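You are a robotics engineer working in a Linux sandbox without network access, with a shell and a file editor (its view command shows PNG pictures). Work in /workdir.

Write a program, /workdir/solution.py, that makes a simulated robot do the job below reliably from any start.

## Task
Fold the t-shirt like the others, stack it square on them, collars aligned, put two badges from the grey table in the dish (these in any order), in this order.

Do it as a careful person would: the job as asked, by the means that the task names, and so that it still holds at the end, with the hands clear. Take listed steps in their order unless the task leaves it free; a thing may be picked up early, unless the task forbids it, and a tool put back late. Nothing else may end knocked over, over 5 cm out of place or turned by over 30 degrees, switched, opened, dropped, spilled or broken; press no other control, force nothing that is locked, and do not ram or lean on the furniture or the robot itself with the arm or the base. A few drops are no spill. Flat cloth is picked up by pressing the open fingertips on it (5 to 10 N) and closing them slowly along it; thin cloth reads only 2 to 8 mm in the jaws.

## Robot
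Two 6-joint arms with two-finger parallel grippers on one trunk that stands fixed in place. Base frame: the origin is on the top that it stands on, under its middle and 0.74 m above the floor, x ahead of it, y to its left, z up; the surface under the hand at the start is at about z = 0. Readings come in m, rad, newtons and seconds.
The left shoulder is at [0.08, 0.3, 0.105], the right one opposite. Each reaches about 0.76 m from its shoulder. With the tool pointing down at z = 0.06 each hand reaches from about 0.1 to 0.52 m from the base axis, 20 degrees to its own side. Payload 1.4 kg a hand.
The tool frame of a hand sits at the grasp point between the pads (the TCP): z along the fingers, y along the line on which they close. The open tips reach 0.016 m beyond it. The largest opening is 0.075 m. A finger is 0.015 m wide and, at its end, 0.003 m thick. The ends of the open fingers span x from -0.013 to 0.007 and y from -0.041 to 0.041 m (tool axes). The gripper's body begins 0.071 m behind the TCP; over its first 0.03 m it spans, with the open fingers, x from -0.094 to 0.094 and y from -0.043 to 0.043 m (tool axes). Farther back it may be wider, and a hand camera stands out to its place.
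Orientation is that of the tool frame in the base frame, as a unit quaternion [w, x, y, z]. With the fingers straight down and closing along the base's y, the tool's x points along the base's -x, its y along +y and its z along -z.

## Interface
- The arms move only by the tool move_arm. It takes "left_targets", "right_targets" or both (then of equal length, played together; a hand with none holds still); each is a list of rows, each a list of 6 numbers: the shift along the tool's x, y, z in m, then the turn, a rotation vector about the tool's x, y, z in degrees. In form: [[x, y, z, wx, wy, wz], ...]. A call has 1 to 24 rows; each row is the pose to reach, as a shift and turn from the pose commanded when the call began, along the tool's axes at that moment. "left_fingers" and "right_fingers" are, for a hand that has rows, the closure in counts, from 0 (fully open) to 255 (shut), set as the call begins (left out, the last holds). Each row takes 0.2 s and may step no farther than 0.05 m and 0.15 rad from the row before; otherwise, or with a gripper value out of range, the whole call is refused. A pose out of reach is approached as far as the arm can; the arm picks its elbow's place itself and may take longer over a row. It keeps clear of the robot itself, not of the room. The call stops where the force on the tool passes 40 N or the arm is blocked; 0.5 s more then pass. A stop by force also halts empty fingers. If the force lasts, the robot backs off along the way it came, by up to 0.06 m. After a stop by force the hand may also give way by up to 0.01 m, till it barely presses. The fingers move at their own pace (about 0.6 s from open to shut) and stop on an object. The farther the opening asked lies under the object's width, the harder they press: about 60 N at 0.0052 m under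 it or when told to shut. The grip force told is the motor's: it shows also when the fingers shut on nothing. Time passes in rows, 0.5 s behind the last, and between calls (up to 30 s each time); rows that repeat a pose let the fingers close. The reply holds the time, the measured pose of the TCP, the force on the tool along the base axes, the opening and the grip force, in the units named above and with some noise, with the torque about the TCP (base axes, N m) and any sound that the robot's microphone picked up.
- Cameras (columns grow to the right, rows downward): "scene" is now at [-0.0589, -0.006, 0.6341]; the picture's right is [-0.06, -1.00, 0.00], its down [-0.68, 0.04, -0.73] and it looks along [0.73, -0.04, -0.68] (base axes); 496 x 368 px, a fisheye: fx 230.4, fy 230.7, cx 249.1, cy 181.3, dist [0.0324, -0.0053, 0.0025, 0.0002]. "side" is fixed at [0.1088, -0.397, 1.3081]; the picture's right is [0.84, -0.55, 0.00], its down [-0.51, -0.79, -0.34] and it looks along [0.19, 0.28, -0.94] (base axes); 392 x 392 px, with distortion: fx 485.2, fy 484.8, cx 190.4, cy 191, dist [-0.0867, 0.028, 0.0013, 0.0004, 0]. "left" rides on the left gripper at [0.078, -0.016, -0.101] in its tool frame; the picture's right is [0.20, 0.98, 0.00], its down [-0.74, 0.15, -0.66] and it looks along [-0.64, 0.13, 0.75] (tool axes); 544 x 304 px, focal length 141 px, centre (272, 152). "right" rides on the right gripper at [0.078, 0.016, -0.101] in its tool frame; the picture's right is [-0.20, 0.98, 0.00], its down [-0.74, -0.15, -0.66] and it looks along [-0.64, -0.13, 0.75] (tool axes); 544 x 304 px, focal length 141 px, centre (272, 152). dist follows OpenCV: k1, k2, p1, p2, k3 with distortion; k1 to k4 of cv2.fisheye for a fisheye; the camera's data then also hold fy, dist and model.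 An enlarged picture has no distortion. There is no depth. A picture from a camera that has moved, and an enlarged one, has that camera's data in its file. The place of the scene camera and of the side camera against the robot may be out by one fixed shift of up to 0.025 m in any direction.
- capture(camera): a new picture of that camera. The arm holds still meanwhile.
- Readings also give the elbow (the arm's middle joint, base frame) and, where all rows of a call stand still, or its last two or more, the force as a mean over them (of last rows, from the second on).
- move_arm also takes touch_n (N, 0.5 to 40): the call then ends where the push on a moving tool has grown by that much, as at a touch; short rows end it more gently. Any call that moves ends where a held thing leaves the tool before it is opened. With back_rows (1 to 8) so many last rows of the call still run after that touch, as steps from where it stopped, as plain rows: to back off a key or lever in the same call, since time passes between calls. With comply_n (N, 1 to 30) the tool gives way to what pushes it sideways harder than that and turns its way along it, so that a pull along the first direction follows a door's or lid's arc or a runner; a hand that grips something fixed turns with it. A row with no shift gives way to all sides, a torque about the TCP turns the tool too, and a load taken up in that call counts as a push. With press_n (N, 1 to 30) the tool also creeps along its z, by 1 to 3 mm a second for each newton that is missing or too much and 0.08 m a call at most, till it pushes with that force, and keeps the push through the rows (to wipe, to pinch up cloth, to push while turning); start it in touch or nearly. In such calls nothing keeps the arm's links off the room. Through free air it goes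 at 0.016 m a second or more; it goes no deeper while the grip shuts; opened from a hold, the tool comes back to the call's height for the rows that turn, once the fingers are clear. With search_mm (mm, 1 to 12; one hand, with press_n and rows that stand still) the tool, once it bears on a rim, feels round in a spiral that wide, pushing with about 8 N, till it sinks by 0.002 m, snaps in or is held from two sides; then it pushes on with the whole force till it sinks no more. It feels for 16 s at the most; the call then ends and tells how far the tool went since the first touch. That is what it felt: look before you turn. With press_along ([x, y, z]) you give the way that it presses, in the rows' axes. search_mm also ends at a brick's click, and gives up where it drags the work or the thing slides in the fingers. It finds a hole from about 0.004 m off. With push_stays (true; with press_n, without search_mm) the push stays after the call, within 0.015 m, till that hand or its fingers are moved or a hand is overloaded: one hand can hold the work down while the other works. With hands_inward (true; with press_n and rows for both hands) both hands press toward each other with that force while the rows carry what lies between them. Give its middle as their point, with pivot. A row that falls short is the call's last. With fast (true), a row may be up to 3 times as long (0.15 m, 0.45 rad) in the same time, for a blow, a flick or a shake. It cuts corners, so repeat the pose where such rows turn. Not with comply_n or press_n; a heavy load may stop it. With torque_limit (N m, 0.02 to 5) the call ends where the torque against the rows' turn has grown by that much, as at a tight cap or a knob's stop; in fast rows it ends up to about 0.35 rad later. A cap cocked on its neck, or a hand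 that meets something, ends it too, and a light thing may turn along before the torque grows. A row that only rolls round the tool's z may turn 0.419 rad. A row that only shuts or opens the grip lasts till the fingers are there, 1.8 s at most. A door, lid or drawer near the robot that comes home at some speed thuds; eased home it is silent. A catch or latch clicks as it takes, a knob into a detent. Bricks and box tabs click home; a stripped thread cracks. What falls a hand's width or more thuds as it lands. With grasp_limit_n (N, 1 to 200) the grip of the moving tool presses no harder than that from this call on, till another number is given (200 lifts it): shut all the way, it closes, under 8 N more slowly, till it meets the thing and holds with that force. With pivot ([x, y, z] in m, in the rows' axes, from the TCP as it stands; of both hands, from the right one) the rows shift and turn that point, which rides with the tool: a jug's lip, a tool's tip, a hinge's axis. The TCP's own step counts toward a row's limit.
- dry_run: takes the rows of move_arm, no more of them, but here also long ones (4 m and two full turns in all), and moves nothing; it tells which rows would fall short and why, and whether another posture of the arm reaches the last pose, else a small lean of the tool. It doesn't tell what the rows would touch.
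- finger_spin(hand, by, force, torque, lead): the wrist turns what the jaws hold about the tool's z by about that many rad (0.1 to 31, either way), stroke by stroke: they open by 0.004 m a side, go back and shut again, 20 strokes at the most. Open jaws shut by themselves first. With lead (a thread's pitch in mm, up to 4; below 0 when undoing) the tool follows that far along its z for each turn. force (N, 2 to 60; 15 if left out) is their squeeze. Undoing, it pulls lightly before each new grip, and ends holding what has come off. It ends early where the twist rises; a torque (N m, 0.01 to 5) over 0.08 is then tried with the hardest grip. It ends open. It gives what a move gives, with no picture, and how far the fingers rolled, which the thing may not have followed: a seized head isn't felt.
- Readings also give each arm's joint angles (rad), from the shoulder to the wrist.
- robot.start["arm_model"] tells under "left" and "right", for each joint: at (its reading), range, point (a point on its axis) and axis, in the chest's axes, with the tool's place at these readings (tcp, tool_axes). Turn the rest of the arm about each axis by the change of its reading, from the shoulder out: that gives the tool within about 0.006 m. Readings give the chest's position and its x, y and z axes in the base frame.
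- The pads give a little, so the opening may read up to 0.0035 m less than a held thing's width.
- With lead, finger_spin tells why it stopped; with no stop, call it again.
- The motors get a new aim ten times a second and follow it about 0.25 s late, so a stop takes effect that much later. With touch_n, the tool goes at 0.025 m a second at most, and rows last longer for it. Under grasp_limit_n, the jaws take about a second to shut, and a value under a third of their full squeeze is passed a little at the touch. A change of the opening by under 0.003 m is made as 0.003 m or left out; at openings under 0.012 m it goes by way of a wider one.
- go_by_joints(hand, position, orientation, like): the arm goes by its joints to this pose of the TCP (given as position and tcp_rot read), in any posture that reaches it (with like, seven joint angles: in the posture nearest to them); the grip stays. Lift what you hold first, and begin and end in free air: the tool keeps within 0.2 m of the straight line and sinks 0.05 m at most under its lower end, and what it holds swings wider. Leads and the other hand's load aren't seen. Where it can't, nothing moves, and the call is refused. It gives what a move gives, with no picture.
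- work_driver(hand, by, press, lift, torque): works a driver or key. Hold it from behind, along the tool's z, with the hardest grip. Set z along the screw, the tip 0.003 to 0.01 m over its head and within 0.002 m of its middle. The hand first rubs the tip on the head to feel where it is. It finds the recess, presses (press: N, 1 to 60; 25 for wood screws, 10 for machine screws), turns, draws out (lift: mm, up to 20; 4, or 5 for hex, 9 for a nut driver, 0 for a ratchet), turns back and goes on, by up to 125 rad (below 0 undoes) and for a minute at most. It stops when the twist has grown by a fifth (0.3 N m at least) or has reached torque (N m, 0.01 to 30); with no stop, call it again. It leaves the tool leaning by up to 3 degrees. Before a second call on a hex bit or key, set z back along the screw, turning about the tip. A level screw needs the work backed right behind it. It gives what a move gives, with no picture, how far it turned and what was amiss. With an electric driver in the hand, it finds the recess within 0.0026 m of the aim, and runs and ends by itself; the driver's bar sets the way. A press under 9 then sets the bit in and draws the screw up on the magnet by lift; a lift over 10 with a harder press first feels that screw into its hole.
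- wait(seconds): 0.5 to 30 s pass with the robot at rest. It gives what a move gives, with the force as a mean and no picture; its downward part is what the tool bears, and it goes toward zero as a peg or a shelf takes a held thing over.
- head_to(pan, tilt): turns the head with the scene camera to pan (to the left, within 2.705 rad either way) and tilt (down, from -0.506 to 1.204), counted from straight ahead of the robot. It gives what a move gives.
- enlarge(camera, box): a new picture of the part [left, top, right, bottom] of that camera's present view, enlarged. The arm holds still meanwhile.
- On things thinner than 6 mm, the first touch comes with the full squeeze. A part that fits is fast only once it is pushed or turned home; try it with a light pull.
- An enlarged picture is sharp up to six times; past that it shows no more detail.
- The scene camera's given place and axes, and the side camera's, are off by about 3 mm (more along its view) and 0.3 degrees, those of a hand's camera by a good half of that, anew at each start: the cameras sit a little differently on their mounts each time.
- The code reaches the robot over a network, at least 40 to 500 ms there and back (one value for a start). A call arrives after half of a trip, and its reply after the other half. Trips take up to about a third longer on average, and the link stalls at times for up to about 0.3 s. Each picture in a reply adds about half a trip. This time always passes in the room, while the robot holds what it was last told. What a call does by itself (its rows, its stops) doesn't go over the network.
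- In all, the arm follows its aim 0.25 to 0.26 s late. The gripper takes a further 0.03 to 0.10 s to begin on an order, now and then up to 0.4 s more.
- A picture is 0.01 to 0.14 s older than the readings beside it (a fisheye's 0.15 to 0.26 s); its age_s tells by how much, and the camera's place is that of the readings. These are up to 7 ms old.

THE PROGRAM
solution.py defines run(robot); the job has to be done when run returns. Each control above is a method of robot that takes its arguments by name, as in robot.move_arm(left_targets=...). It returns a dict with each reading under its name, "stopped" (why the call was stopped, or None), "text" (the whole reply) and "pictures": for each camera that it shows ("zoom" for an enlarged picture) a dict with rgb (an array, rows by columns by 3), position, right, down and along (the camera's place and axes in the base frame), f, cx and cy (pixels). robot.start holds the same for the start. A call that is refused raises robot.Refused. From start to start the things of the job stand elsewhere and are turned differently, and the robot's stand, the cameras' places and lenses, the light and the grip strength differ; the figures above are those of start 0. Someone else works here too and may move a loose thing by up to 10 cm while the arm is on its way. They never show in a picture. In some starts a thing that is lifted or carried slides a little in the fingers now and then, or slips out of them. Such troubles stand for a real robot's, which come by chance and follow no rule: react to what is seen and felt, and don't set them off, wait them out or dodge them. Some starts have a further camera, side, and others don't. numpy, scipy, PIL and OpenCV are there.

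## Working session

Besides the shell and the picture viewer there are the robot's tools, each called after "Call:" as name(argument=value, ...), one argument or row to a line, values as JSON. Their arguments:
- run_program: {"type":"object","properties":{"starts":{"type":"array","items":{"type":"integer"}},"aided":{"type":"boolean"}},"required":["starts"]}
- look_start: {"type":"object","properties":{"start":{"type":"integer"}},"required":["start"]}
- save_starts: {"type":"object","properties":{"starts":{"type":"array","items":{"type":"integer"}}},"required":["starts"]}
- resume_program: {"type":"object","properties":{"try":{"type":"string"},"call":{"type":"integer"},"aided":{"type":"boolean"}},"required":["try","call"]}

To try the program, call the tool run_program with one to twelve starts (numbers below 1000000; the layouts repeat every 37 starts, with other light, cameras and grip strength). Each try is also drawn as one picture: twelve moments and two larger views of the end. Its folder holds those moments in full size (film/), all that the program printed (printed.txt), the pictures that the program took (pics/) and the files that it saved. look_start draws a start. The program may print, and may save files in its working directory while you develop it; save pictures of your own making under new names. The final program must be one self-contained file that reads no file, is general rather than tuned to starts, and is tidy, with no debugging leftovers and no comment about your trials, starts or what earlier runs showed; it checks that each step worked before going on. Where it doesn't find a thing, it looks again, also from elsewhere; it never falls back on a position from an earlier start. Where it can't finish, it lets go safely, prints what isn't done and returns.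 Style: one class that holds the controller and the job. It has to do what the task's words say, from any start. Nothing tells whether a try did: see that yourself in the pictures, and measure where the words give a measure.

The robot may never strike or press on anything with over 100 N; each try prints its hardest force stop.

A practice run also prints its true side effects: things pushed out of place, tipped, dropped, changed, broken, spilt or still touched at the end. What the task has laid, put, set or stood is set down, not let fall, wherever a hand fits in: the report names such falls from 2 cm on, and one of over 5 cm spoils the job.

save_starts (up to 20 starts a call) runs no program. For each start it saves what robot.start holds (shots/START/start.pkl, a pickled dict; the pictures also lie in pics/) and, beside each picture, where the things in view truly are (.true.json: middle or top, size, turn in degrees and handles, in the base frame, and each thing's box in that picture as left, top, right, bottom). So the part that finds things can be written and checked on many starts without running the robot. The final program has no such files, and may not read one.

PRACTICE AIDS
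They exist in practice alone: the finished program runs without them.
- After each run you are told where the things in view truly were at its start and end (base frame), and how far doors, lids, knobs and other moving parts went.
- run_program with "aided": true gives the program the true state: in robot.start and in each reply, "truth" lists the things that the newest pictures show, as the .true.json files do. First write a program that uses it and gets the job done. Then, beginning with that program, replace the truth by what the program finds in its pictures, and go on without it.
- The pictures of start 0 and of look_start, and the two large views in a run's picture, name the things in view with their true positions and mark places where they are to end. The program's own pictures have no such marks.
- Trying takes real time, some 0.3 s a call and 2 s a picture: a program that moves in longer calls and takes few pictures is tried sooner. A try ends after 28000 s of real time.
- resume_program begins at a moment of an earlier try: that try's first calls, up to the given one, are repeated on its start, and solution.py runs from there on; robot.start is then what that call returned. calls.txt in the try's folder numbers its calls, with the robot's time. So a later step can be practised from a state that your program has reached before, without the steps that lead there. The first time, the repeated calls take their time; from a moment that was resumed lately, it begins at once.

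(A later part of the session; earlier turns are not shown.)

Call:
run_program(
  starts=[0,2,3,5,6,7,18,20,21,22,26,34],
  aided=true,
)

```text
start 0: the program ran to its end; ended at 469 s after 298 calls; force stops 0; side effects: none; picture: runs/047_start0/film.png
truly, at the start (base frame, m): yellow t-shirt middle [0.4, 0.068, 0.022], its own corners (two of the hem, then the upper outer ends) [[0.444, 0.102, 0.003], [0.397, 0.061, 0.002], [0.353, 0.12, 0.001], [0.47, -0.034, 0.002]], the middle of its top edge [0.363, 0.023, 0.002], 22% lying open; badge middle [0.407, -0.086, 0.008], turned -54.0 degrees; badge dish top [0.437, -0.217, 0.004], turned -8.0 degrees; badge middle [0.422, -0.382, 0.008], turned -63.0 degrees; dish middle [0.437, -0.217, 0.015], turned -8.0 degrees; folded yellow t-shirt middle [0.349, 0.475, 0.052], turned 111.0 degrees; folded yellow t-shirt middle [0.345, 0.471, 0.031], turned 112.0 degrees; folded yellow t-shirt middle [0.348, 0.476, 0.01], turned 109.0 degrees
truly, at the end (base frame, m): yellow t-shirt middle [0.344, 0.469, 0.076], its own corners (two of the hem, then the upper outer ends) [[0.271, 0.407, 0.076], [0.27, 0.477, 0.075], [0.34, 0.514, 0.068], [0.373, 0.382, 0.066]], the middle of its top edge [0.232, 0.425, 0.065], 29% lying open; badge middle [0.408, -0.223, 0.012], turned -143.0 degrees; badge dish top [0.431, -0.225, 0.004], turned -10.0 degrees; badge middle [0.466, -0.235, 0.012], turned 81.0 degrees; folded yellow t-shirt middle [0.331, 0.459, 0.052], turned 115.0 degrees; folded yellow t-shirt middle [0.326, 0.459, 0.031], turned 116.0 degrees; folded yellow t-shirt middle [0.328, 0.46, 0.01], turned 115.0 degrees; dish middle [0.431, -0.225, 0.015], turned -10.0 degrees

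start 2: the program ran to its end; ended at 509 s after 353 calls; force stops 0; side effects: none; picture: runs/047_start2/film.png
truly, at the start (base frame, m): yellow t-shirt middle [0.424, -0.139, 0.022], its own corners (two of the hem, then the upper outer ends) [[0.479, -0.13, 0.003], [0.419, -0.143, 0.002], [0.409, -0.07, 0.001], [0.436, -0.261, 0.002]], the middle of its top edge [0.371, -0.16, 0.002], 22% lying open; badge middle [0.214, -0.575, 0.008], turned -122.0 degrees; badge dish top [0.007, -0.527, 0.004], turned 41.0 degrees; badge middle [0.539, -0.418, 0.008], turned 176.0 degrees; folded yellow t-shirt middle [0.382, 0.147, 0.052], turned 79.0 degrees; folded yellow t-shirt middle [0.376, 0.15, 0.031], turned 80.0 degrees; dish middle [0.007, -0.527, 0.015], turned 41.0 degrees; folded yellow t-shirt middle [0.383, 0.154, 0.01], turned 78.0 degrees
truly, at the end (base frame, m): yellow t-shirt middle [0.382, -0.043, 0.009], its own corners (two of the hem, then the upper outer ends) [[0.433, -0.164, 0.002], [0.167, -0.147, 0.002], [0.256, 0.1, 0.004], [0.625, -0.01, -0.03]], the middle of its top edge [0.436, 0.046, 0.027], 64% lying open; badge middle [0.025, -0.528, 0.012], turned 134.0 degrees; badge dish top [0.005, -0.545, 0.004], turned 43.0 degrees; badge middle [-0.018, -0.553, 0.015], turned 79.0 degrees; folded yellow t-shirt middle [0.377, 0.144, 0.052], turned 86.0 degrees; folded yellow t-shirt middle [0.369, 0.154, 0.031], turned 85.0 degrees; folded yellow t-shirt middle [0.372, 0.154, 0.01], turned 85.0 degrees; dish middle [0.005, -0.545, 0.015], turned 43.0 degrees
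fold_and_stack: the shirt could not be laid flat
Not done: the shirt is not folded and stacked.

start 3: the program ran to its end; ended at 521 s after 412 calls; force stops 0; side effects: none; picture: runs/047_start3/film.png
truly, at the start (base frame, m): yellow t-shirt middle [0.447, 0.047, 0.022], its own corners (two of the hem, then the upper outer ends) [[0.497, 0.071, 0.003], [0.443, 0.041, 0.002], [0.414, 0.109, 0.001], [0.493, -0.067, 0.002]], the middle of its top edge [0.402, 0.011, 0.002], 22% lying open; badge middle [0.462, -0.165, 0.008], turned 119.0 degrees; badge dish top [0.278, -0.208, 0.004], turned 83.0 degrees; badge middle [0.162, -0.005, 0.008], turned 105.0 degrees; dish middle [0.278, -0.208, 0.015], turned 83.0 degrees; folded yellow t-shirt middle [0.283, 0.433, 0.052], turned 101.0 degrees; folded yellow t-shirt middle [0.277, 0.422, 0.031], turned 102.0 degrees; folded yellow t-shirt middle [0.281, 0.429, 0.01], turned 100.0 degrees
truly, at the end (base frame, m): yellow t-shirt middle [0.397, -0.036, 0.017], its own corners (two of the hem, then the upper outer ends) [[0.307, -0.064, 0.007], [0.324, -0.007, 0.007], [0.404, 0.017, 0.008], [0.437, -0.071, 0.008]], the middle of its top edge [0.271, -0.068, 0.003], 27% lying open; badge middle [0.27, -0.233, 0.012], turned -13.0 degrees; badge dish top [0.273, -0.208, 0.004], turned 80.0 degrees; badge middle [0.277, -0.185, 0.012], turned -13.0 degrees; folded yellow t-shirt middle [0.283, 0.433, 0.052], turned 101.0 degrees; folded yellow t-shirt middle [0.277, 0.422, 0.031], turned 102.0 degrees; folded yellow t-shirt middle [0.281, 0.429, 0.01], turned 100.0 degrees; dish middle [0.273, -0.208, 0.015], turned 80.0 degrees
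fold_and_stack: the shirt is not folded neatly
Not done: the shirt is not folded and stacked.

start 5: the program ran to its end; ended at 691 s after 458 calls; force stops 0; side effects: none; picture: runs/047_start5/film.png
truly, at the start (base frame, m): yellow t-shirt middle [0.394, 0.239, 0.022], its own corners (two of the hem, then the upper outer ends) [[0.436, 0.276, 0.003], [0.392, 0.233, 0.002], [0.345, 0.289, 0.001], [0.47, 0.142, 0.002]], the middle of its top edge [0.361, 0.192, 0.002], 22% lying open; badge middle [0.267, -0.218, 0.008], turned 166.0 degrees; badge dish top [0.455, -0.06, 0.004], turned 78.0 degrees; badge middle [0.412, -0.285, 0.008], turned 138.0 degrees; dish middle [0.455, -0.06, 0.015], turned 78.0 degrees; folded yellow t-shirt middle [0.343, 0.626, 0.031], turned 114.0 degrees; folded yellow t-shirt middle [0.346, 0.629, 0.052], turned 113.0 degrees; folded yellow t-shirt middle [0.345, 0.632, 0.01], turned 111.0 degrees
truly, at the end (base frame, m): yellow t-shirt middle [0.338, 0.618, 0.076], its own corners (two of the hem, then the upper outer ends) [[0.266, 0.545, 0.075], [0.26, 0.639, 0.071], [0.296, 0.682, 0.077], [0.372, 0.574, 0.077]], the middle of its top edge [0.249, 0.548, 0.067], 29% lying open; badge middle [0.463, -0.043, 0.012], turned 156.0 degrees; badge dish top [0.455, -0.064, 0.004], turned 73.0 degrees; badge middle [0.446, -0.088, 0.012], turned 156.0 degrees; folded yellow t-shirt middle [0.331, 0.625, 0.052], turned 115.0 degrees; folded yellow t-shirt middle [0.326, 0.621, 0.031], turned 112.0 degrees; folded yellow t-shirt middle [0.327, 0.615, 0.01], turned 110.0 degrees; dish middle [0.455, -0.064, 0.015], turned 73.0 degrees

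start 6: the program ran to its end; ended at 510 s after 358 calls; force stops 0; side effects: none; picture: runs/047_start6/film.png
truly, at the start (base frame, m): yellow t-shirt middle [0.263, -0.038, 0.022], its own corners (two of the hem, then the upper outer ends) [[0.316, -0.019, 0.003], [0.259, -0.043, 0.002], [0.236, 0.027, 0.001], [0.297, -0.156, 0.002]], the middle of its top edge [0.214, -0.069, 0.002], 22% lying open; badge middle [0.416, -0.609, 0.008], turned 145.0 degrees; badge dish top [0.145, -0.516, 0.004], turned -31.0 degrees; badge middle [0.42, -0.301, 0.008], turned -175.0 degrees; folded yellow t-shirt middle [0.315, 0.256, 0.052], turned 114.0 degrees; dish middle [0.145, -0.516, 0.015], turned -31.0 degrees; folded yellow t-shirt middle [0.312, 0.254, 0.031], turned 115.0 degrees; folded yellow t-shirt middle [0.315, 0.26, 0.01], turned 112.0 degrees; fire extinguisher middle [0.801, 0.459, 0.07], turned 0.0 degrees
truly, at the end (base frame, m): yellow t-shirt middle [0.28, -0.054, 0.033], its own corners (two of the hem, then the upper outer ends) [[0.29, -0.08, 0.004], [0.285, 0.001, 0.005], [0.285, 0.005, 0.041], [0.266, -0.093, 0.04]], the middle of its top edge [0.254, -0.08, 0.002], 17% lying open; badge middle [0.121, -0.521, 0.012], turned 61.0 degrees; badge dish top [0.145, -0.516, 0.004], turned -31.0 degrees; badge middle [0.168, -0.536, 0.012], turned 64.0 degrees; folded yellow t-shirt middle [0.326, 0.25, 0.052], turned 111.0 degrees; folded yellow t-shirt middle [0.319, 0.251, 0.031], turned 112.0 degrees; dish middle [0.145, -0.516, 0.015], turned -31.0 degrees; folded yellow t-shirt middle [0.321, 0.252, 0.01], turned 112.0 degrees
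stack: the arm fell short
stack: the shirt's print does not show
fold_and_stack: the shirt's print does not show
Not done: the shirt is not folded and stacked.
put_badges: the hand cannot reach the thing and its place

start 7: the program ran to its end; ended at 748 s after 429 calls; force stops 0; side effects: badge dish was pushed out of place; badge was let fall 2 cm into its place; picture: runs/047_start7/film.png
truly, at the start (base frame, m): yellow t-shirt middle [0.349, 0.276, 0.022], its own corners (two of the hem, then the upper outer ends) [[0.401, 0.298, 0.003], [0.345, 0.271, 0.002], [0.318, 0.339, 0.001], [0.391, 0.16, 0.002]], the middle of its top edge [0.303, 0.242, 0.002], 22% lying open; badge middle [0.093, -0.151, 0.008], turned -71.0 degrees; badge dish top [0.396, -0.051, 0.004], turned 149.0 degrees; badge middle [0.303, -0.264, 0.008], turned 81.0 degrees; folded yellow t-shirt middle [0.337, 0.521, 0.052], turned 113.0 degrees; folded yellow t-shirt middle [0.334, 0.518, 0.031], turned 114.0 degrees; folded yellow t-shirt middle [0.336, 0.524, 0.01], turned 111.0 degrees; dish middle [0.396, -0.051, 0.015], turned 149.0 degrees
truly, at the end (base frame, m): yellow t-shirt middle [0.348, 0.052, 0.004], its own corners (two of the hem, then the upper outer ends) [[0.147, 0.192, 0.012], [0.139, -0.103, 0.013], [0.351, -0.047, 0.001], [0.451, 0.274, 0.007]], the middle of its top edge [0.546, 0.047, 0.003], 86% lying open; badge middle [0.431, -0.06, 0.016], turned 70.0 degrees; badge dish top [0.36, -0.006, 0.01], turned 147.0 degrees; badge middle [0.385, -0.017, 0.018], turned 61.0 degrees; folded yellow t-shirt middle [0.337, 0.521, 0.052], turned 113.0 degrees; folded yellow t-shirt middle [0.334, 0.518, 0.031], turned 114.0 degrees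; folded yellow t-shirt middle [0.336, 0.524, 0.01], turned 111.0 degrees; dish middle [0.36, -0.006, 0.021], turned 147.0 degrees
fold_and_stack: the shirt could not be laid flat
Not done: the shirt is not folded and stacked.
put_badges: the dish and the two badges were not all found
put_badges: the dish and the two badges were not all found
put_badges: the dish and the two badges were not all found
Not done: the two badges are not in the dish.

start 18: the program ran to its end; ended at 490 s after 331 calls; force stops 0; side effects: badge dish was pushed out of place; picture: runs/047_start18/film.png
truly, at the start (base frame, m): yellow t-shirt middle [0.339, 0.055, 0.022], its own corners (two of the hem, then the upper outer ends) [[0.391, 0.078, 0.003], [0.335, 0.05, 0.002], [0.308, 0.118, 0.001], [0.381, -0.061, 0.002]], the middle of its top edge [0.293, 0.021, 0.002], 22% lying open; badge middle [0.389, -0.364, 0.008], turned 71.0 degrees; badge dish top [0.205, -0.16, 0.004], turned 136.0 degrees; badge middle [0.232, -0.312, 0.008], turned 116.0 degrees; folded yellow t-shirt middle [0.291, 0.318, 0.052], turned 69.0 degrees; folded yellow t-shirt middle [0.286, 0.316, 0.031], turned 70.0 degrees; folded yellow t-shirt middle [0.294, 0.318, 0.01], turned 68.0 degrees; dish middle [0.205, -0.16, 0.015], turned 136.0 degrees
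truly, at the end (base frame, m): yellow t-shirt middle [0.313, -0.059, 0.003], its own corners (two of the hem, then the upper outer ends) [[0.336, -0.247, 0.008], [0.149, -0.186, 0.005], [0.104, 0.102, 0.005], [0.527, -0.027, -0.067]], the middle of its top edge [0.368, 0.124, 0.002], 84% lying open; badge middle [0.147, -0.105, 0.016], turned -138.0 degrees; badge dish top [0.164, -0.129, 0.01], turned 136.0 degrees; badge middle [0.183, -0.145, 0.019], turned 46.0 degrees; folded yellow t-shirt middle [0.291, 0.318, 0.052], turned 69.0 degrees; folded yellow t-shirt middle [0.286, 0.316, 0.031], turned 70.0 degrees; folded yellow t-shirt middle [0.294, 0.318, 0.01], turned 68.0 degrees; dish middle [0.163, -0.128, 0.021], turned 136.0 degrees
fold_and_stack: the shirt could not be laid flat
Not done: the shirt is not folded and stacked.

start 20: the program ran to its end; ended at 715 s after 450 calls; force stops 0; side effects: none; picture: runs/047_start20/film.png
truly, at the start (base frame, m): yellow t-shirt middle [0.289, -0.139, 0.022], its own corners (two of the hem, then the upper outer ends) [[0.34, -0.116, 0.003], [0.285, -0.145, 0.002], [0.257, -0.077, 0.001], [0.332, -0.254, 0.002]], the middle of its top edge [0.243, -0.174, 0.002], 22% lying open; badge middle [0.285, -0.534, 0.008], turned -165.0 degrees; badge dish top [0.104, -0.546, 0.004], turned -5.0 degrees; badge middle [0.455, -0.304, 0.008], turned -90.0 degrees; dish middle [0.104, -0.546, 0.015], turned -5.0 degrees; folded yellow t-shirt middle [0.292, 0.211, 0.052], turned 90.0 degrees; folded yellow t-shirt middle [0.284, 0.205, 0.031], turned 92.0 degrees; folded yellow t-shirt middle [0.292, 0.213, 0.01], turned 89.0 degrees; fire extinguisher middle [0.751, 0.409, 0.07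], turned 0.0 degrees
truly, at the end (base frame, m): yellow t-shirt middle [0.308, 0.216, 0.077], its own corners (two of the hem, then the upper outer ends) [[0.224, 0.222, 0.076], [0.221, 0.22, 0.073], [0.313, 0.243, 0.071], [0.262, 0.178, 0.071]], the middle of its top edge [0.192, 0.233, 0.061], 27% lying open; badge middle [0.068, -0.558, 0.012], turned 83.0 degrees; badge dish top [0.103, -0.546, 0.004], turned -5.0 degrees; badge middle [0.117, -0.567, 0.012], turned 84.0 degrees; folded yellow t-shirt middle [0.305, 0.209, 0.052], turned 87.0 degrees; folded yellow t-shirt middle [0.301, 0.212, 0.031], turned 88.0 degrees; dish middle [0.103, -0.546, 0.015], turned -5.0 degrees; folded yellow t-shirt middle [0.304, 0.212, 0.01], turned 88.0 degrees
fetch_pile: the pile did not get to its place

start 21: the program ran to its end; ended at 560 s after 371 calls; force stops 0; side effects: none; picture: runs/047_start21/film.png
truly, at the start (base frame, m): yellow t-shirt middle [0.235, -0.192, 0.022], its own corners (two of the hem, then the upper outer ends) [[0.188, -0.221, 0.003], [0.238, -0.186, 0.002], [0.275, -0.249, 0.001], [0.177, -0.083, 0.002]], the middle of its top edge [0.276, -0.151, 0.002], 22% lying open; badge middle [0.112, 0.069, 0.008], turned 140.0 degrees; badge dish top [0.434, 0.166, 0.004], turned 101.0 degrees; badge middle [0.278, 0.271, 0.008], turned 132.0 degrees; dish middle [0.434, 0.166, 0.015], turned 101.0 degrees; folded yellow t-shirt middle [0.175, -0.559, 0.052], turned -71.0 degrees; folded yellow t-shirt middle [0.179, -0.554, 0.031], turned -70.0 degrees; folded yellow t-shirt middle [0.176, -0.559, 0.01], turned -72.0 degrees
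truly, at the end (base frame, m): yellow t-shirt middle [0.327, -0.051, 0.007], its own corners (two of the hem, then the upper outer ends) [[0.13, 0.102, 0.007], [0.337, 0.126, 0.002], [0.582, -0.072, 0.001], [0.183, -0.205, 0.022]], the middle of its top edge [0.38, -0.223, 0.003], 81% lying open; badge middle [0.444, 0.129, 0.014], turned -178.0 degrees; badge dish top [0.442, 0.155, 0.006], turned 96.0 degrees; badge middle [0.424, 0.175, 0.014], turned -179.0 degrees; folded yellow t-shirt middle [0.175, -0.559, 0.052], turned -71.0 degrees; folded yellow t-shirt middle [0.179, -0.554, 0.031], turned -70.0 degrees; folded yellow t-shirt middle [0.176, -0.559, 0.01], turned -72.0 degrees
fold_and_stack: the shirt could not be laid flat
Not done: the shirt is not folded and stacked.

start 22: the program ran to its end; ended at 1481 s after 922 calls; force stops 0; side effects: shirt pile was pushed out of place; shirt pile was pushed out of place; picture: runs/047_start22/film.png
truly, at the start (base frame, m): yellow t-shirt middle [0.265, 0.252, 0.022], its own corners (two of the hem, then the upper outer ends) [[0.319, 0.267, 0.003], [0.26, 0.247, 0.002], [0.242, 0.319, 0.001], [0.29, 0.132, 0.002]], the middle of its top edge [0.214, 0.225, 0.002], 22% lying open; badge middle [0.395, -0.319, 0.008], turned 12.0 degrees; badge dish top [0.232, 0.015, 0.004], turned -76.0 degrees; badge middle [0.222, -0.165, 0.008], turned 137.0 degrees; dish middle [0.232, 0.015, 0.015], turned -76.0 degrees; folded yellow t-shirt middle [0.228, 0.61, 0.052], turned 63.0 degrees; folded yellow t-shirt middle [0.223, 0.604, 0.031], turned 64.0 degrees; folded yellow t-shirt middle [0.231, 0.607, 0.01], turned 61.0 degrees
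truly, at the end (base frame, m): yellow t-shirt middle [0.38, 0.065, 0.019], its own corners (two of the hem, then the upper outer ends) [[0.3, 0.055, 0.007], [0.314, 0.072, 0.009], [0.376, 0.102, 0.01], [0.397, 0.049, 0.012]], the middle of its top edge [0.276, 0.032, 0.002], 24% lying open; badge middle [0.479, -0.278, 0.008], turned -177.0 degrees; badge dish top [0.208, 0.034, 0.005], turned -69.0 degrees; badge middle [0.243, 0.002, 0.023], turned 20.0 degrees; dish middle [0.208, 0.034, 0.016], turned -69.0 degrees; folded yellow t-shirt middle [0.024, 0.505, 0.031], turned 88.0 degrees; folded yellow t-shirt middle [0.022, 0.496, 0.01], turned 85.0 degrees; folded yellow t-shirt middle [-0.07, 0.424, 0.047], turned 138.0 degrees
fetch_pile: the pile did not get to its place
fetch_pile: the pile did not get to its place
fetch_pile: no way was found to slide the pile
fold_and_stack: no way was found to slide the pile
Not done: the shirt is not folded and stacked.
return_pile: the pile did not get to its place
return_pile: the pile did not get to its place
return_pile: no way was found to slide the pile
Not done: the pile is not back in its place.
put_badges: the dish and the two badges were not all found
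put_badges: the dish and the two badges were not all found
put_badges: the dish and the two badges were not all found
Not done: the two badges are not in the dish.

start 26: the program ran to its end; ended at 795 s after 578 calls; force stops 4, the hardest at 59 N; side effects: shirt pile was pushed out of place; shirt pile is still touched; picture: runs/047_start26/film.png
truly, at the start (base frame, m): yellow t-shirt middle [0.23, -0.252, 0.022], its own corners (two of the hem, then the upper outer ends) [[0.184, -0.284, 0.003], [0.233, -0.245, 0.002], [0.273, -0.307, 0.001], [0.166, -0.147, 0.002]], the middle of its top edge [0.268, -0.209, 0.002], 22% lying open; badge middle [0.155, 0.149, 0.008], turned -168.0 degrees; badge dish top [0.481, 0.26, 0.004], turned 132.0 degrees; badge middle [0.153, 0.057, 0.008], turned -4.0 degrees; dish middle [0.481, 0.26, 0.015], turned 132.0 degrees; folded yellow t-shirt middle [0.258, -0.571, 0.052], turned -78.0 degrees; folded yellow t-shirt middle [0.263, -0.561, 0.031], turned -77.0 degrees; folded yellow t-shirt middle [0.26, -0.567, 0.01], turned -79.0 degrees
truly, at the end (base frame, m): yellow t-shirt middle [0.423, -0.057, 0.017], its own corners (two of the hem, then the upper outer ends) [[0.339, -0.09, 0.011], [0.348, -0.064, 0.014], [0.435, -0.022, 0.008], [0.449, -0.141, 0.017]], the middle of its top edge [0.339, -0.006, 0.027], 26% lying open; badge middle [0.497, 0.244, 0.012], turned -135.0 degrees; badge dish top [0.483, 0.261, 0.004], turned 133.0 degrees; badge middle [0.459, 0.279, 0.012], turned 45.0 degrees; folded yellow t-shirt middle [0.217, -0.423, 0.052], turned 40.0 degrees; folded yellow t-shirt middle [0.225, -0.391, 0.031], turned 30.0 degrees; folded yellow t-shirt middle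 [0.223, -0.393, 0.01], turned 26.0 degrees; dish middle [0.483, 0.261, 0.015], turned 133.0 degrees
fetch_pile: the pile did not get to its place
fetch_pile: the arm fell short
fetch_pile: the arm stopped: stopped in row 4 (right hand): the force on the tool passed its limit at 58 N (the readings are from after the stop); the commanded pose is now the measured one
fold_and_stack: the arm stopped: stopped in row 4 (right hand): the force on the tool passed its limit at 58 N (the readings are from after the stop); the commanded pose is now the measured one
Not done: the shirt is not folded and stacked.
return_pile: the arm stopped: stopped in row 4 (right hand): the force on the tool passed its limit at 59 N (the readings are from after the stop); the commanded pose is now the measured one
return_pile: the arm stopped: stopped in row 4 (right hand): the force on the tool passed its limit at 45 N (the readings are from after the stop); the commanded pose is now the measured one
return_pile: the arm stopped: stopped in row 4 (right hand): the force on the tool passed its limit at 56 N (the readings are from after the stop); the commanded pose is now the measured one
Not done: the pile is not back in its place.

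start 34: the program ran to its end; ended at 493 s after 385 calls; force stops 0; side effects: none; picture: runs/047_start34/film.png
truly, at the start (base frame, m): yellow t-shirt middle [0.311, -0.186, 0.022], its own corners (two of the hem, then the upper outer ends) [[0.364, -0.17, 0.003], [0.306, -0.191, 0.002], [0.287, -0.12, 0.001], [0.338, -0.306, 0.002]], the middle of its top edge [0.26, -0.214, 0.002], 22% lying open; badge middle [0.397, -0.503, 0.008], turned 148.0 degrees; badge dish top [0.072, -0.529, 0.004], turned 22.0 degrees; badge middle [0.393, -0.348, 0.008], turned 13.0 degrees; dish middle [0.072, -0.529, 0.015], turned 22.0 degrees; folded yellow t-shirt middle [0.264, 0.234, 0.052], turned 90.0 degrees; folded yellow t-shirt middle [0.256, 0.229, 0.031], turned 91.0 degrees; folded yellow t-shirt middle [0.264, 0.237, 0.01], turned 89.0 degrees; fire extinguisher middle [0.801, 0.359, 0.07], turned 0.0 degrees
truly, at the end (base frame, m): yellow t-shirt middle [0.381, -0.043, 0.017], its own corners (two of the hem, then the upper outer ends) [[0.29, -0.04, 0.013], [0.301, -0.002, 0.01], [0.365, 0.032, 0.01], [0.382, -0.094, 0.009]], the middle of its top edge [0.269, -0.056, 0.01], 26% lying open; badge middle [0.086, -0.52, 0.012], turned 115.0 degrees; badge dish top [0.072, -0.529, 0.004], turned 22.0 degrees; badge middle [0.046, -0.549, 0.012], turned -66.0 degrees; folded yellow t-shirt middle [0.237, 0.245, 0.052], turned 85.0 degrees; folded yellow t-shirt middle [0.231, 0.246, 0.031], turned 87.0 degrees; folded yellow t-shirt middle [0.233, 0.247, 0.01], turned 87.0 degrees; dish middle [0.072, -0.529, 0.015], turned 22.0 degrees
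fetch_pile: no way was found to slide the pile
fetch_pile: no way was found to slide the pile
fetch_pile: no way was found to slide the pile
fold_and_stack: no way was found to slide the pile
Not done: the shirt is not folded and stacked.
return_pile: no way was found to slide the pile
return_pile: no way was found to slide the pile
return_pile: no way was found to slide the pile
Not done: the pile is not back in its place.
```

```bash
cd /workdir/src; cat a_head.py
```

```text
"""Fold a t-shirt, stack it on the pile of folded ones and put two badges in the dish.

All planning is done in a frame in which the pile lies on the robot's left; where it lies on
the right, readings, pictures and commands are mirrored on their way in and out.
"""
import contextlib
import itertools

import cv2
import numpy as np
from scipy import ndimage, optimize
from scipy.spatial.transform import Rotation

HANDS = ("left", "right")
OTHER = {"left": "right", "right": "left"}
SIDE = {"left": 1.0, "right": -1.0}
X, Y, Z = np.eye(3)
DOWN = np.diag([-1.0, 1.0, -1.0])

# The arms: joint ranges without the fixed joint, and the fingers' widest opening.
JOINT_LOW = np.array([-2.5, -1.536, 0.035, -1.536, 0.035, -2.059])
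JOINT_HIGH = np.array([2.5, 2.059, 3.054, 1.536, 3.107, 2.059])
FULL_OPENING = 0.075
# Balls (x, y, z in the tool's axes, radius) round the half-open fingers, the camera, the gripper and the wrist.
HAND_BULK = np.array([[0, 0.02, 0, 0.015], [0, -0.02, 0, 0.015], [0, 0.022, -0.04, 0.02], [0, -0.022, -0.04, 0.02],
                      [0.078, 0, -0.101, 0.03], [-0.05, 0, -0.09, 0.044], [-0.044, 0, -0.1665, 0.04],
                      [-0.044, 0, -0.24, 0.085]])
ROW_TIME = 0.2

# Pictures are redrawn as maps of the table on this grid of x (rows) and y (columns).
CELL = 0.002
MAP_X = np.arange(0.70, -0.12, -CELL)
MAP_Y = np.arange(0.85, -0.85, -CELL)
GRID = np.stack(np.meshgrid(MAP_X, MAP_Y, indexing="ij"), -1)
HEAD_TILT = 0.85
PLATE_HOLES = (0.06, 0.229)    # middle of the four bolt holes at the inner end of an arm's foot plate

# Length, width and height of the rigid things.
TABLE_LENGTH = 1.195
PILE = (0.206, 0.173, 0.062)
DISH = (0.13, 0.11, 0.03)
BADGE = (0.054, 0.034, 0.016)

# Where the hands wait (radius, azimuth, height, pitch), to leave other parts of the table in view.
FRONT, ASIDE, ACROSS = (0.28, 0.12, 0.18, 0.2), (0.28, 0.9, 0.18, 0.2), (0.48, -1.0, 0.17, 0.7)
BEHIND = (0.28, 1.5, 0.18, 0.2)
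WORK_WIDTH = 0.58               # of the strip of table that unfolding the shirt takes
PILE_MARGIN = 0.011             # by how much the pile's bulk passes the outline that it shows
PACKAGE_HEIGHT = 0.018          # of the folded shirt
TIPS = 0.024                    # height of the TCP when the open fingertips are about to touch

# The flat shirt's outline: from the hem's middle toward the collar, and across.
HALF_SHIRT = np.array([[0, 0.157], [0.235, 0.157], [0.238, 0.19], [0.322, 0.25], [0.42, 0.046]])
SHIRT = np.r_[HALF_SHIRT, [[0.408, 0]], HALF_SHIRT[::-1] * [1, -1]]
HEM_SPAN = 0.28                 # between the hands when they hold the hem taut
#CONSTANTS


def unit(vector):
    vector = np.asarray(vector, float)
    return vector / max(np.linalg.norm(vector), 1e-9)


def wrap(angle):
    return (angle + np.pi) % (2 * np.pi) - np.pi


def about(axis, angle):
    """Rotation matrix (or matrices) about an axis."""
    return Rotation.from_rotvec(np.multiply.outer(angle, unit(axis))).as_matrix()


def heading(angle):
    return np.array([np.cos(angle), np.sin(angle), 0.0])


def bearing(vector):
    return np.arctan2(vector[1], vector[0])


def at_height(point, z):
    return np.array([point[0], point[1], z], float)


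def distance(a, b):
    """Distance between two points, seen from above."""
    return float(np.hypot(a[0] - b[0], a[1] - b[1]))


def compose(pose, step):
    """Poses (x, y, yaw) reached by steps that are told in the poses' own frames."""
    cos, sin = np.cos(pose[..., 2]), np.sin(pose[..., 2])
    return np.stack([pose[..., 0] + cos * step[..., 0] - sin * step[..., 1],
                     pose[..., 1] + sin * step[..., 0] + cos * step[..., 1], pose[..., 2] + step[..., 2]], -1)


def project(picture, points):
    """Pixel coordinates of points in a pinhole or fisheye picture."""
    rays = np.asarray(points, float) - picture["position"]
    x, y, z = (rays @ picture[axis] for axis in ("right", "down", "along"))
    if picture.get("model") == "fisheye":
        radius = np.maximum(np.hypot(x, y), 1e-9)
        angle = np.arctan2(radius, z)
        scale = angle * np.polyval([*picture["dist"][3::-1], 1.0], angle ** 2) / radius
    else:
        scale = 1 / np.maximum(z, 1e-3)
    return np.stack([x * scale * picture["f"] + picture["cx"],
                     y * scale * picture.get("fy", picture["f"]) + picture["cy"]], -1)


def sample(picture, points):
    """The picture's colours at a grid of points; black where it does not show them."""
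    pixels = project(picture, points).astype(np.float32) - 0.5
    return cv2.remap(picture["rgb"], pixels[..., 0], pixels[..., 1], cv2.INTER_LINEAR).astype(np.float32)


def level(z):
    """The map's grid as points at this height."""
    return np.dstack([GRID, np.full(GRID.shape[:2], z)])


def cells(points):
    """Map coordinates (column, row) of points."""
    points = np.asarray(points, float)
    return np.stack([MAP_Y[0] - points[..., 1], MAP_X[0] - points[..., 0]], -1) / CELL


def filled(points):
    """Map mask of the convex hull of points."""
    mask = np.zeros(GRID.shape[:2], np.uint8)
    cv2.fillConvexPoly(mask, cv2.convexHull(np.round(cells(points)).astype(np.int32)), 1)
    return mask > 0


def disc(radius):
    size = 2 * int(round(radius / CELL)) + 1
    return cv2.getStructuringElement(cv2.MORPH_ELLIPSE, (size, size))


def morph(mask, operation, radius):
    return cv2.morphologyEx(mask.astype(np.uint8), operation, disc(radius)) > 0


def blobs(mask):
    """The connected parts of a mask, largest first."""
    count, labels, stats, _ = cv2.connectedComponentsWithStats(mask.astype(np.uint8))
    return [labels == 1 + k for k in np.argsort(-stats[1:, cv2.CC_STAT_AREA])[:min(count - 1, 12)]]


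def rectangle(centre, yaw, length, width):
    """Corners of a level rectangle whose length lies along the yaw."""
    along, across = heading(yaw) * length / 2, heading(yaw + np.pi / 2) * width / 2
    return at_height(centre, 0) + np.array([along + across, along - across, -along - across, across - along])


def colours(picture, points):
    """Masks of cloth, its print, red and blue at a grid of points, judged against the table's grey."""
    rgb = sample(picture, points)
    plain = (rgb.min(-1) > 0.7 * rgb.max(-1)) & (rgb.min(-1) > 45)
    grey = np.median(rgb[plain], axis=0) if plain.sum() > 100 else np.full(3, 120.0)
    red, green, blue = np.moveaxis((rgb + 4) / (grey + 4), -1, 0)
    cloth = (blue < 0.6 * green) & (green > 0.2)
    hue = green / red / (np.median((green / red)[cloth]) if cloth.any() else 1)
    inner = morph(morph(cloth, cv2.MORPH_CLOSE, 0.006), cv2.MORPH_ERODE, 0.006)
    lit = red > 0.6 * (np.median(red[cloth]) if cloth.any() else 1)
    stripes, letters = inner & lit & (hue < 0.89), inner & (hue > 1.1) & (blue < 0.85 * green)
    return {"cloth": cloth, "stripes": stripes, "letters": letters, "print": stripes | letters,
            "red": (red > 1.22 * green) & (red > 1.22 * blue) & (blue > 0.75 * green) & (red > 0.5),
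            "blue": (blue > 1.4 * red) & (blue > 1.15 * green) & (blue > 0.2)}


def united(views):
    return {name: np.any([view[name] for view in views], axis=0) for name in views[0]}


def solid(mask, radius):
    """The mask with its specks taken out and its cracks and holes filled."""
    return morph(ndimage.binary_fill_holes(morph(mask, cv2.MORPH_CLOSE, radius)), cv2.MORPH_OPEN, 0.004)


def signed_depth(mask):
    """How far each cell lies inside the mask; negative outside it."""
    inside = mask.astype(np.uint8)
    return CELL * (cv2.distanceTransform(inside, cv2.DIST_L2, 5) - cv2.distanceTransform(1 - inside, cv2.DIST_L2, 5))


def area(mask):
    return mask.sum() * CELL ** 2


def seen_on_table(camera, points):
    """Where raised points appear on a map of the table."""
    return camera + (points - camera) * camera[2] / (camera[2] - points[..., 2:])


def box_shadow(camera, pose, size, margin=0.0):
    """Map mask of what a box at (x, y, yaw) covers, seen from the camera."""
    corners = rectangle(pose, pose[2], size[0] + 2 * margin, size[1] + 2 * margin)
    return filled(np.r_[corners, seen_on_table(camera, corners + size[2] * Z)])


def fit_box(mask, camera, size, seeds):
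    """The (x, y, yaw) at which a box's outline follows the mask's best, and the share that does."""
    depth = signed_depth(mask)
    shares = np.linspace(0.14, 0.86, 10)[:, None]
    rounding = 0.009 * (size[2] > DISH[2])

    def misfit(pose):
        corners = rectangle(pose, pose[2], *size[:2])
        outline = []
        for start, end in zip(corners, np.roll(corners, -1, 0)):
            middle = (start + end) / 2
            faces_camera = (camera - middle) @ (middle - at_height(pose, 0)) > 0
            edge = start + (end - start) * shares
            outline.append(seen_on_table(camera, edge + (rounding if faces_camera else size[2] - rounding) * Z))
        return ndimage.map_coordinates(depth, cells(np.concatenate(outline)).T[::-1], order=1, mode="nearest")

    fits = [optimize.least_squares(misfit, seed, loss="cauchy", f_scale=0.005, x_scale=[1, 1, 10], max_nfev=25)
            for seed in seeds]
    best = min(fits, key=lambda fit: fit.cost)
    return best.x, float(np.mean(np.abs(best.fun) < 0.004 + 0.02 * size[0]))


def edge_strength(rgb, ignored):
    """For each row of a strip of the map, how strongly a straight edge runs across most of it."""
    smooth = np.log(cv2.blur(rgb, (9, 3)) + 10)
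    steps = np.where(ignored[2:-2, :, None], np.nan, smooth[4:] - smooth[:-4])
    steps[:, 0] = 0
    tint = steps[..., 2] - steps[..., 0]
    return np.pad(np.abs(np.nanmedian(steps.mean(-1), axis=1)) + 3 * np.abs(np.nanmedian(tint, axis=1)), 2)


def seeds_at(camera, spot, size):
    """First guesses at the pose of a box whose middle shows at this spot of the map."""
    middle = camera[:2] + (spot - camera[:2]) * (1 - size[2] / 2 / camera[2])
    return [np.r_[middle, yaw] for yaw in np.arange(4) * np.pi / 4]


def in_frame(pose, points):
    """Points of the table, told in the frame of a pose (x, y, yaw)."""
    return (np.asarray(points)[..., :2] - pose[:2]) @ about(Z, pose[2])[:2, :2]


def on_table(pose, points):
    """Points that are told in the frame of a pose (x, y, yaw), on the table."""
    return np.asarray(points, float) @ about(Z, -pose[2])[:2, :2] + pose[:2]


def box_distance(pose, size, points):
    """How far points lie outside a box at a pose (x, y, yaw), seen from above; negative within it."""
    beside = np.abs(in_frame(pose, points)) - np.divide(size[:2], 2)
    return np.linalg.norm(np.maximum(beside, 0), axis=-1) + np.minimum(beside.max(-1), 0)


def shirt_shape(pose):
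    """Map mask of a flat shirt."""
    mask = np.zeros(GRID.shape[:2], np.uint8)
    return cv2.fillPoly(mask, [np.round(cells(on_table(pose, SHIRT))).astype(np.int32)], 1) > 0


def fold_line(along):
    """How far from the shirt's middle its sides are folded: less toward the hem, which is to lie hidden."""
    return np.interp(along, [0.0, 0.3], [0.072, 0.085])


def centre_line(mask, far):
    """Pose (hem's middle, yaw to the collar) of a shirt whose collar lies far, from its sides and its collar.

    The more of the collar hangs over the table's far edge, the more the sides count.
    """
    points = GRID[mask]
    hem = np.percentile(points[:, 0], 2)
    lower, upper = (points[np.argsort(np.abs(points[:, 0] - hem - along))[:5000]].mean(0) for along in (0.07, 0.17))
    hidden = np.clip((hem + 0.41 - far) / 0.04, 0.1, 1.0)
    doubt = 60 * (hidden * (MAP_Y - upper[1] - 2.3 * (upper[1] - lower[1]))) ** 2
    tops = ndimage.gaussian_filter1d(np.where(mask, GRID[..., 0], 0).max(0), 1.5)
    half = round(HALF_SHIRT[-1, 1] / CELL)
    ends = (np.roll(tops, half) + np.roll(tops, -half)) / 2
    column = np.argmax(ends - 0.5 * ndimage.uniform_filter1d(tops, half) - (tops < tops.max() - 0.05) - doubt)
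    collar = np.array([ends[column] if ends[column] < far - 0.005 else max(ends[column], hem + 0.405), MAP_Y[column]])
    yaw = bearing(collar - (lower + upper) / 2)
    return np.r_[collar - HALF_SHIRT[-1, 0] * heading(yaw)[:2], yaw]


def find_hem(mask, held):
    """Pose (middle, yaw into the cloth) and length of a straight edge like the hem; None if none shows.

    The edge along which the cloth was just held is passed over.
    """
    hull = cv2.convexHull(np.float32(GRID[mask]))
    least, hem = 0.27, None
    for tolerance in 0.008, 0.014, 0.022:
        corners = cv2.approxPolyDP(hull, tolerance, True)[:, 0].astype(float)
        for start, end in zip(corners, np.roll(corners, -1, 0)):
            length = distance(start, end)
            flaw = max(3 * (length - 2 * HALF_SHIRT[0, 1]), 1.5 * (2 * HALF_SHIRT[0, 1] - length)) + (length < 0.19)
            pose = np.r_[(start + end) / 2, bearing(end - start) + np.pi / 2]
            if flaw < least and not (held and all(abs(in_frame(pose, spot)[0]) < 0.06 for spot in held)):
                depth, across = np.moveaxis(in_frame(pose, GRID), -1, 0)
                beyond = np.abs(across) - length / 2
                flaw += np.mean(~mask[(depth > 0.008) & (depth < 0.025) & (beyond < -0.02)])
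                flaw += 2 * np.mean(~mask[(depth > 0.02) & (depth < 0.22) & (beyond < -0.025)])
                flaw += np.mean(mask[(depth > 0) & (depth < 0.12) & (beyond > 0.02) & (beyond < 0.06)])
                if flaw < least:
                    least, hem = flaw, (pose, length)
    return hem


def print_pose(masks, within):
    """Pose of the shirt's print: the middle of its letters, and the yaw from these to its stripes."""
    stripes, letters = (morph(morph(masks[name] & within, cv2.MORPH_CLOSE, 0.006), cv2.MORPH_OPEN, 0.004)
                        for name in ("stripes", "letters"))
    if area(stripes) < 0.0006 or area(letters) < 0.001:
        raise RuntimeError("the shirt's print does not show")
    middle = GRID[letters].mean(0)
    return np.r_[middle, bearing(GRID[stripes].mean(0) - middle)]


def relative(pose, other):
    """Another pose, told in the frame of a pose."""
    return np.r_[in_frame(pose, other), wrap(other[2] - pose[2])]


def corner_near(points, spot, outward, radius=0.08):
    """Of the points round a spot, or else of the nearest, the one that lies farthest in a direction."""
    away = np.linalg.norm(points - spot[:2], axis=1)
    near = points[away < max(radius, away.min() + 0.02)]
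    return near[np.argmax(near @ outward[:2])]


def hold_at(points, corner):
    """Where to pinch a corner of cloth: (x, y, direction in which the fingers close)."""
    spot = points[np.linalg.norm(points - corner, axis=1) < 0.036].mean(0)
    return np.r_[spot, bearing(corner - spot) + np.pi / 2]
```

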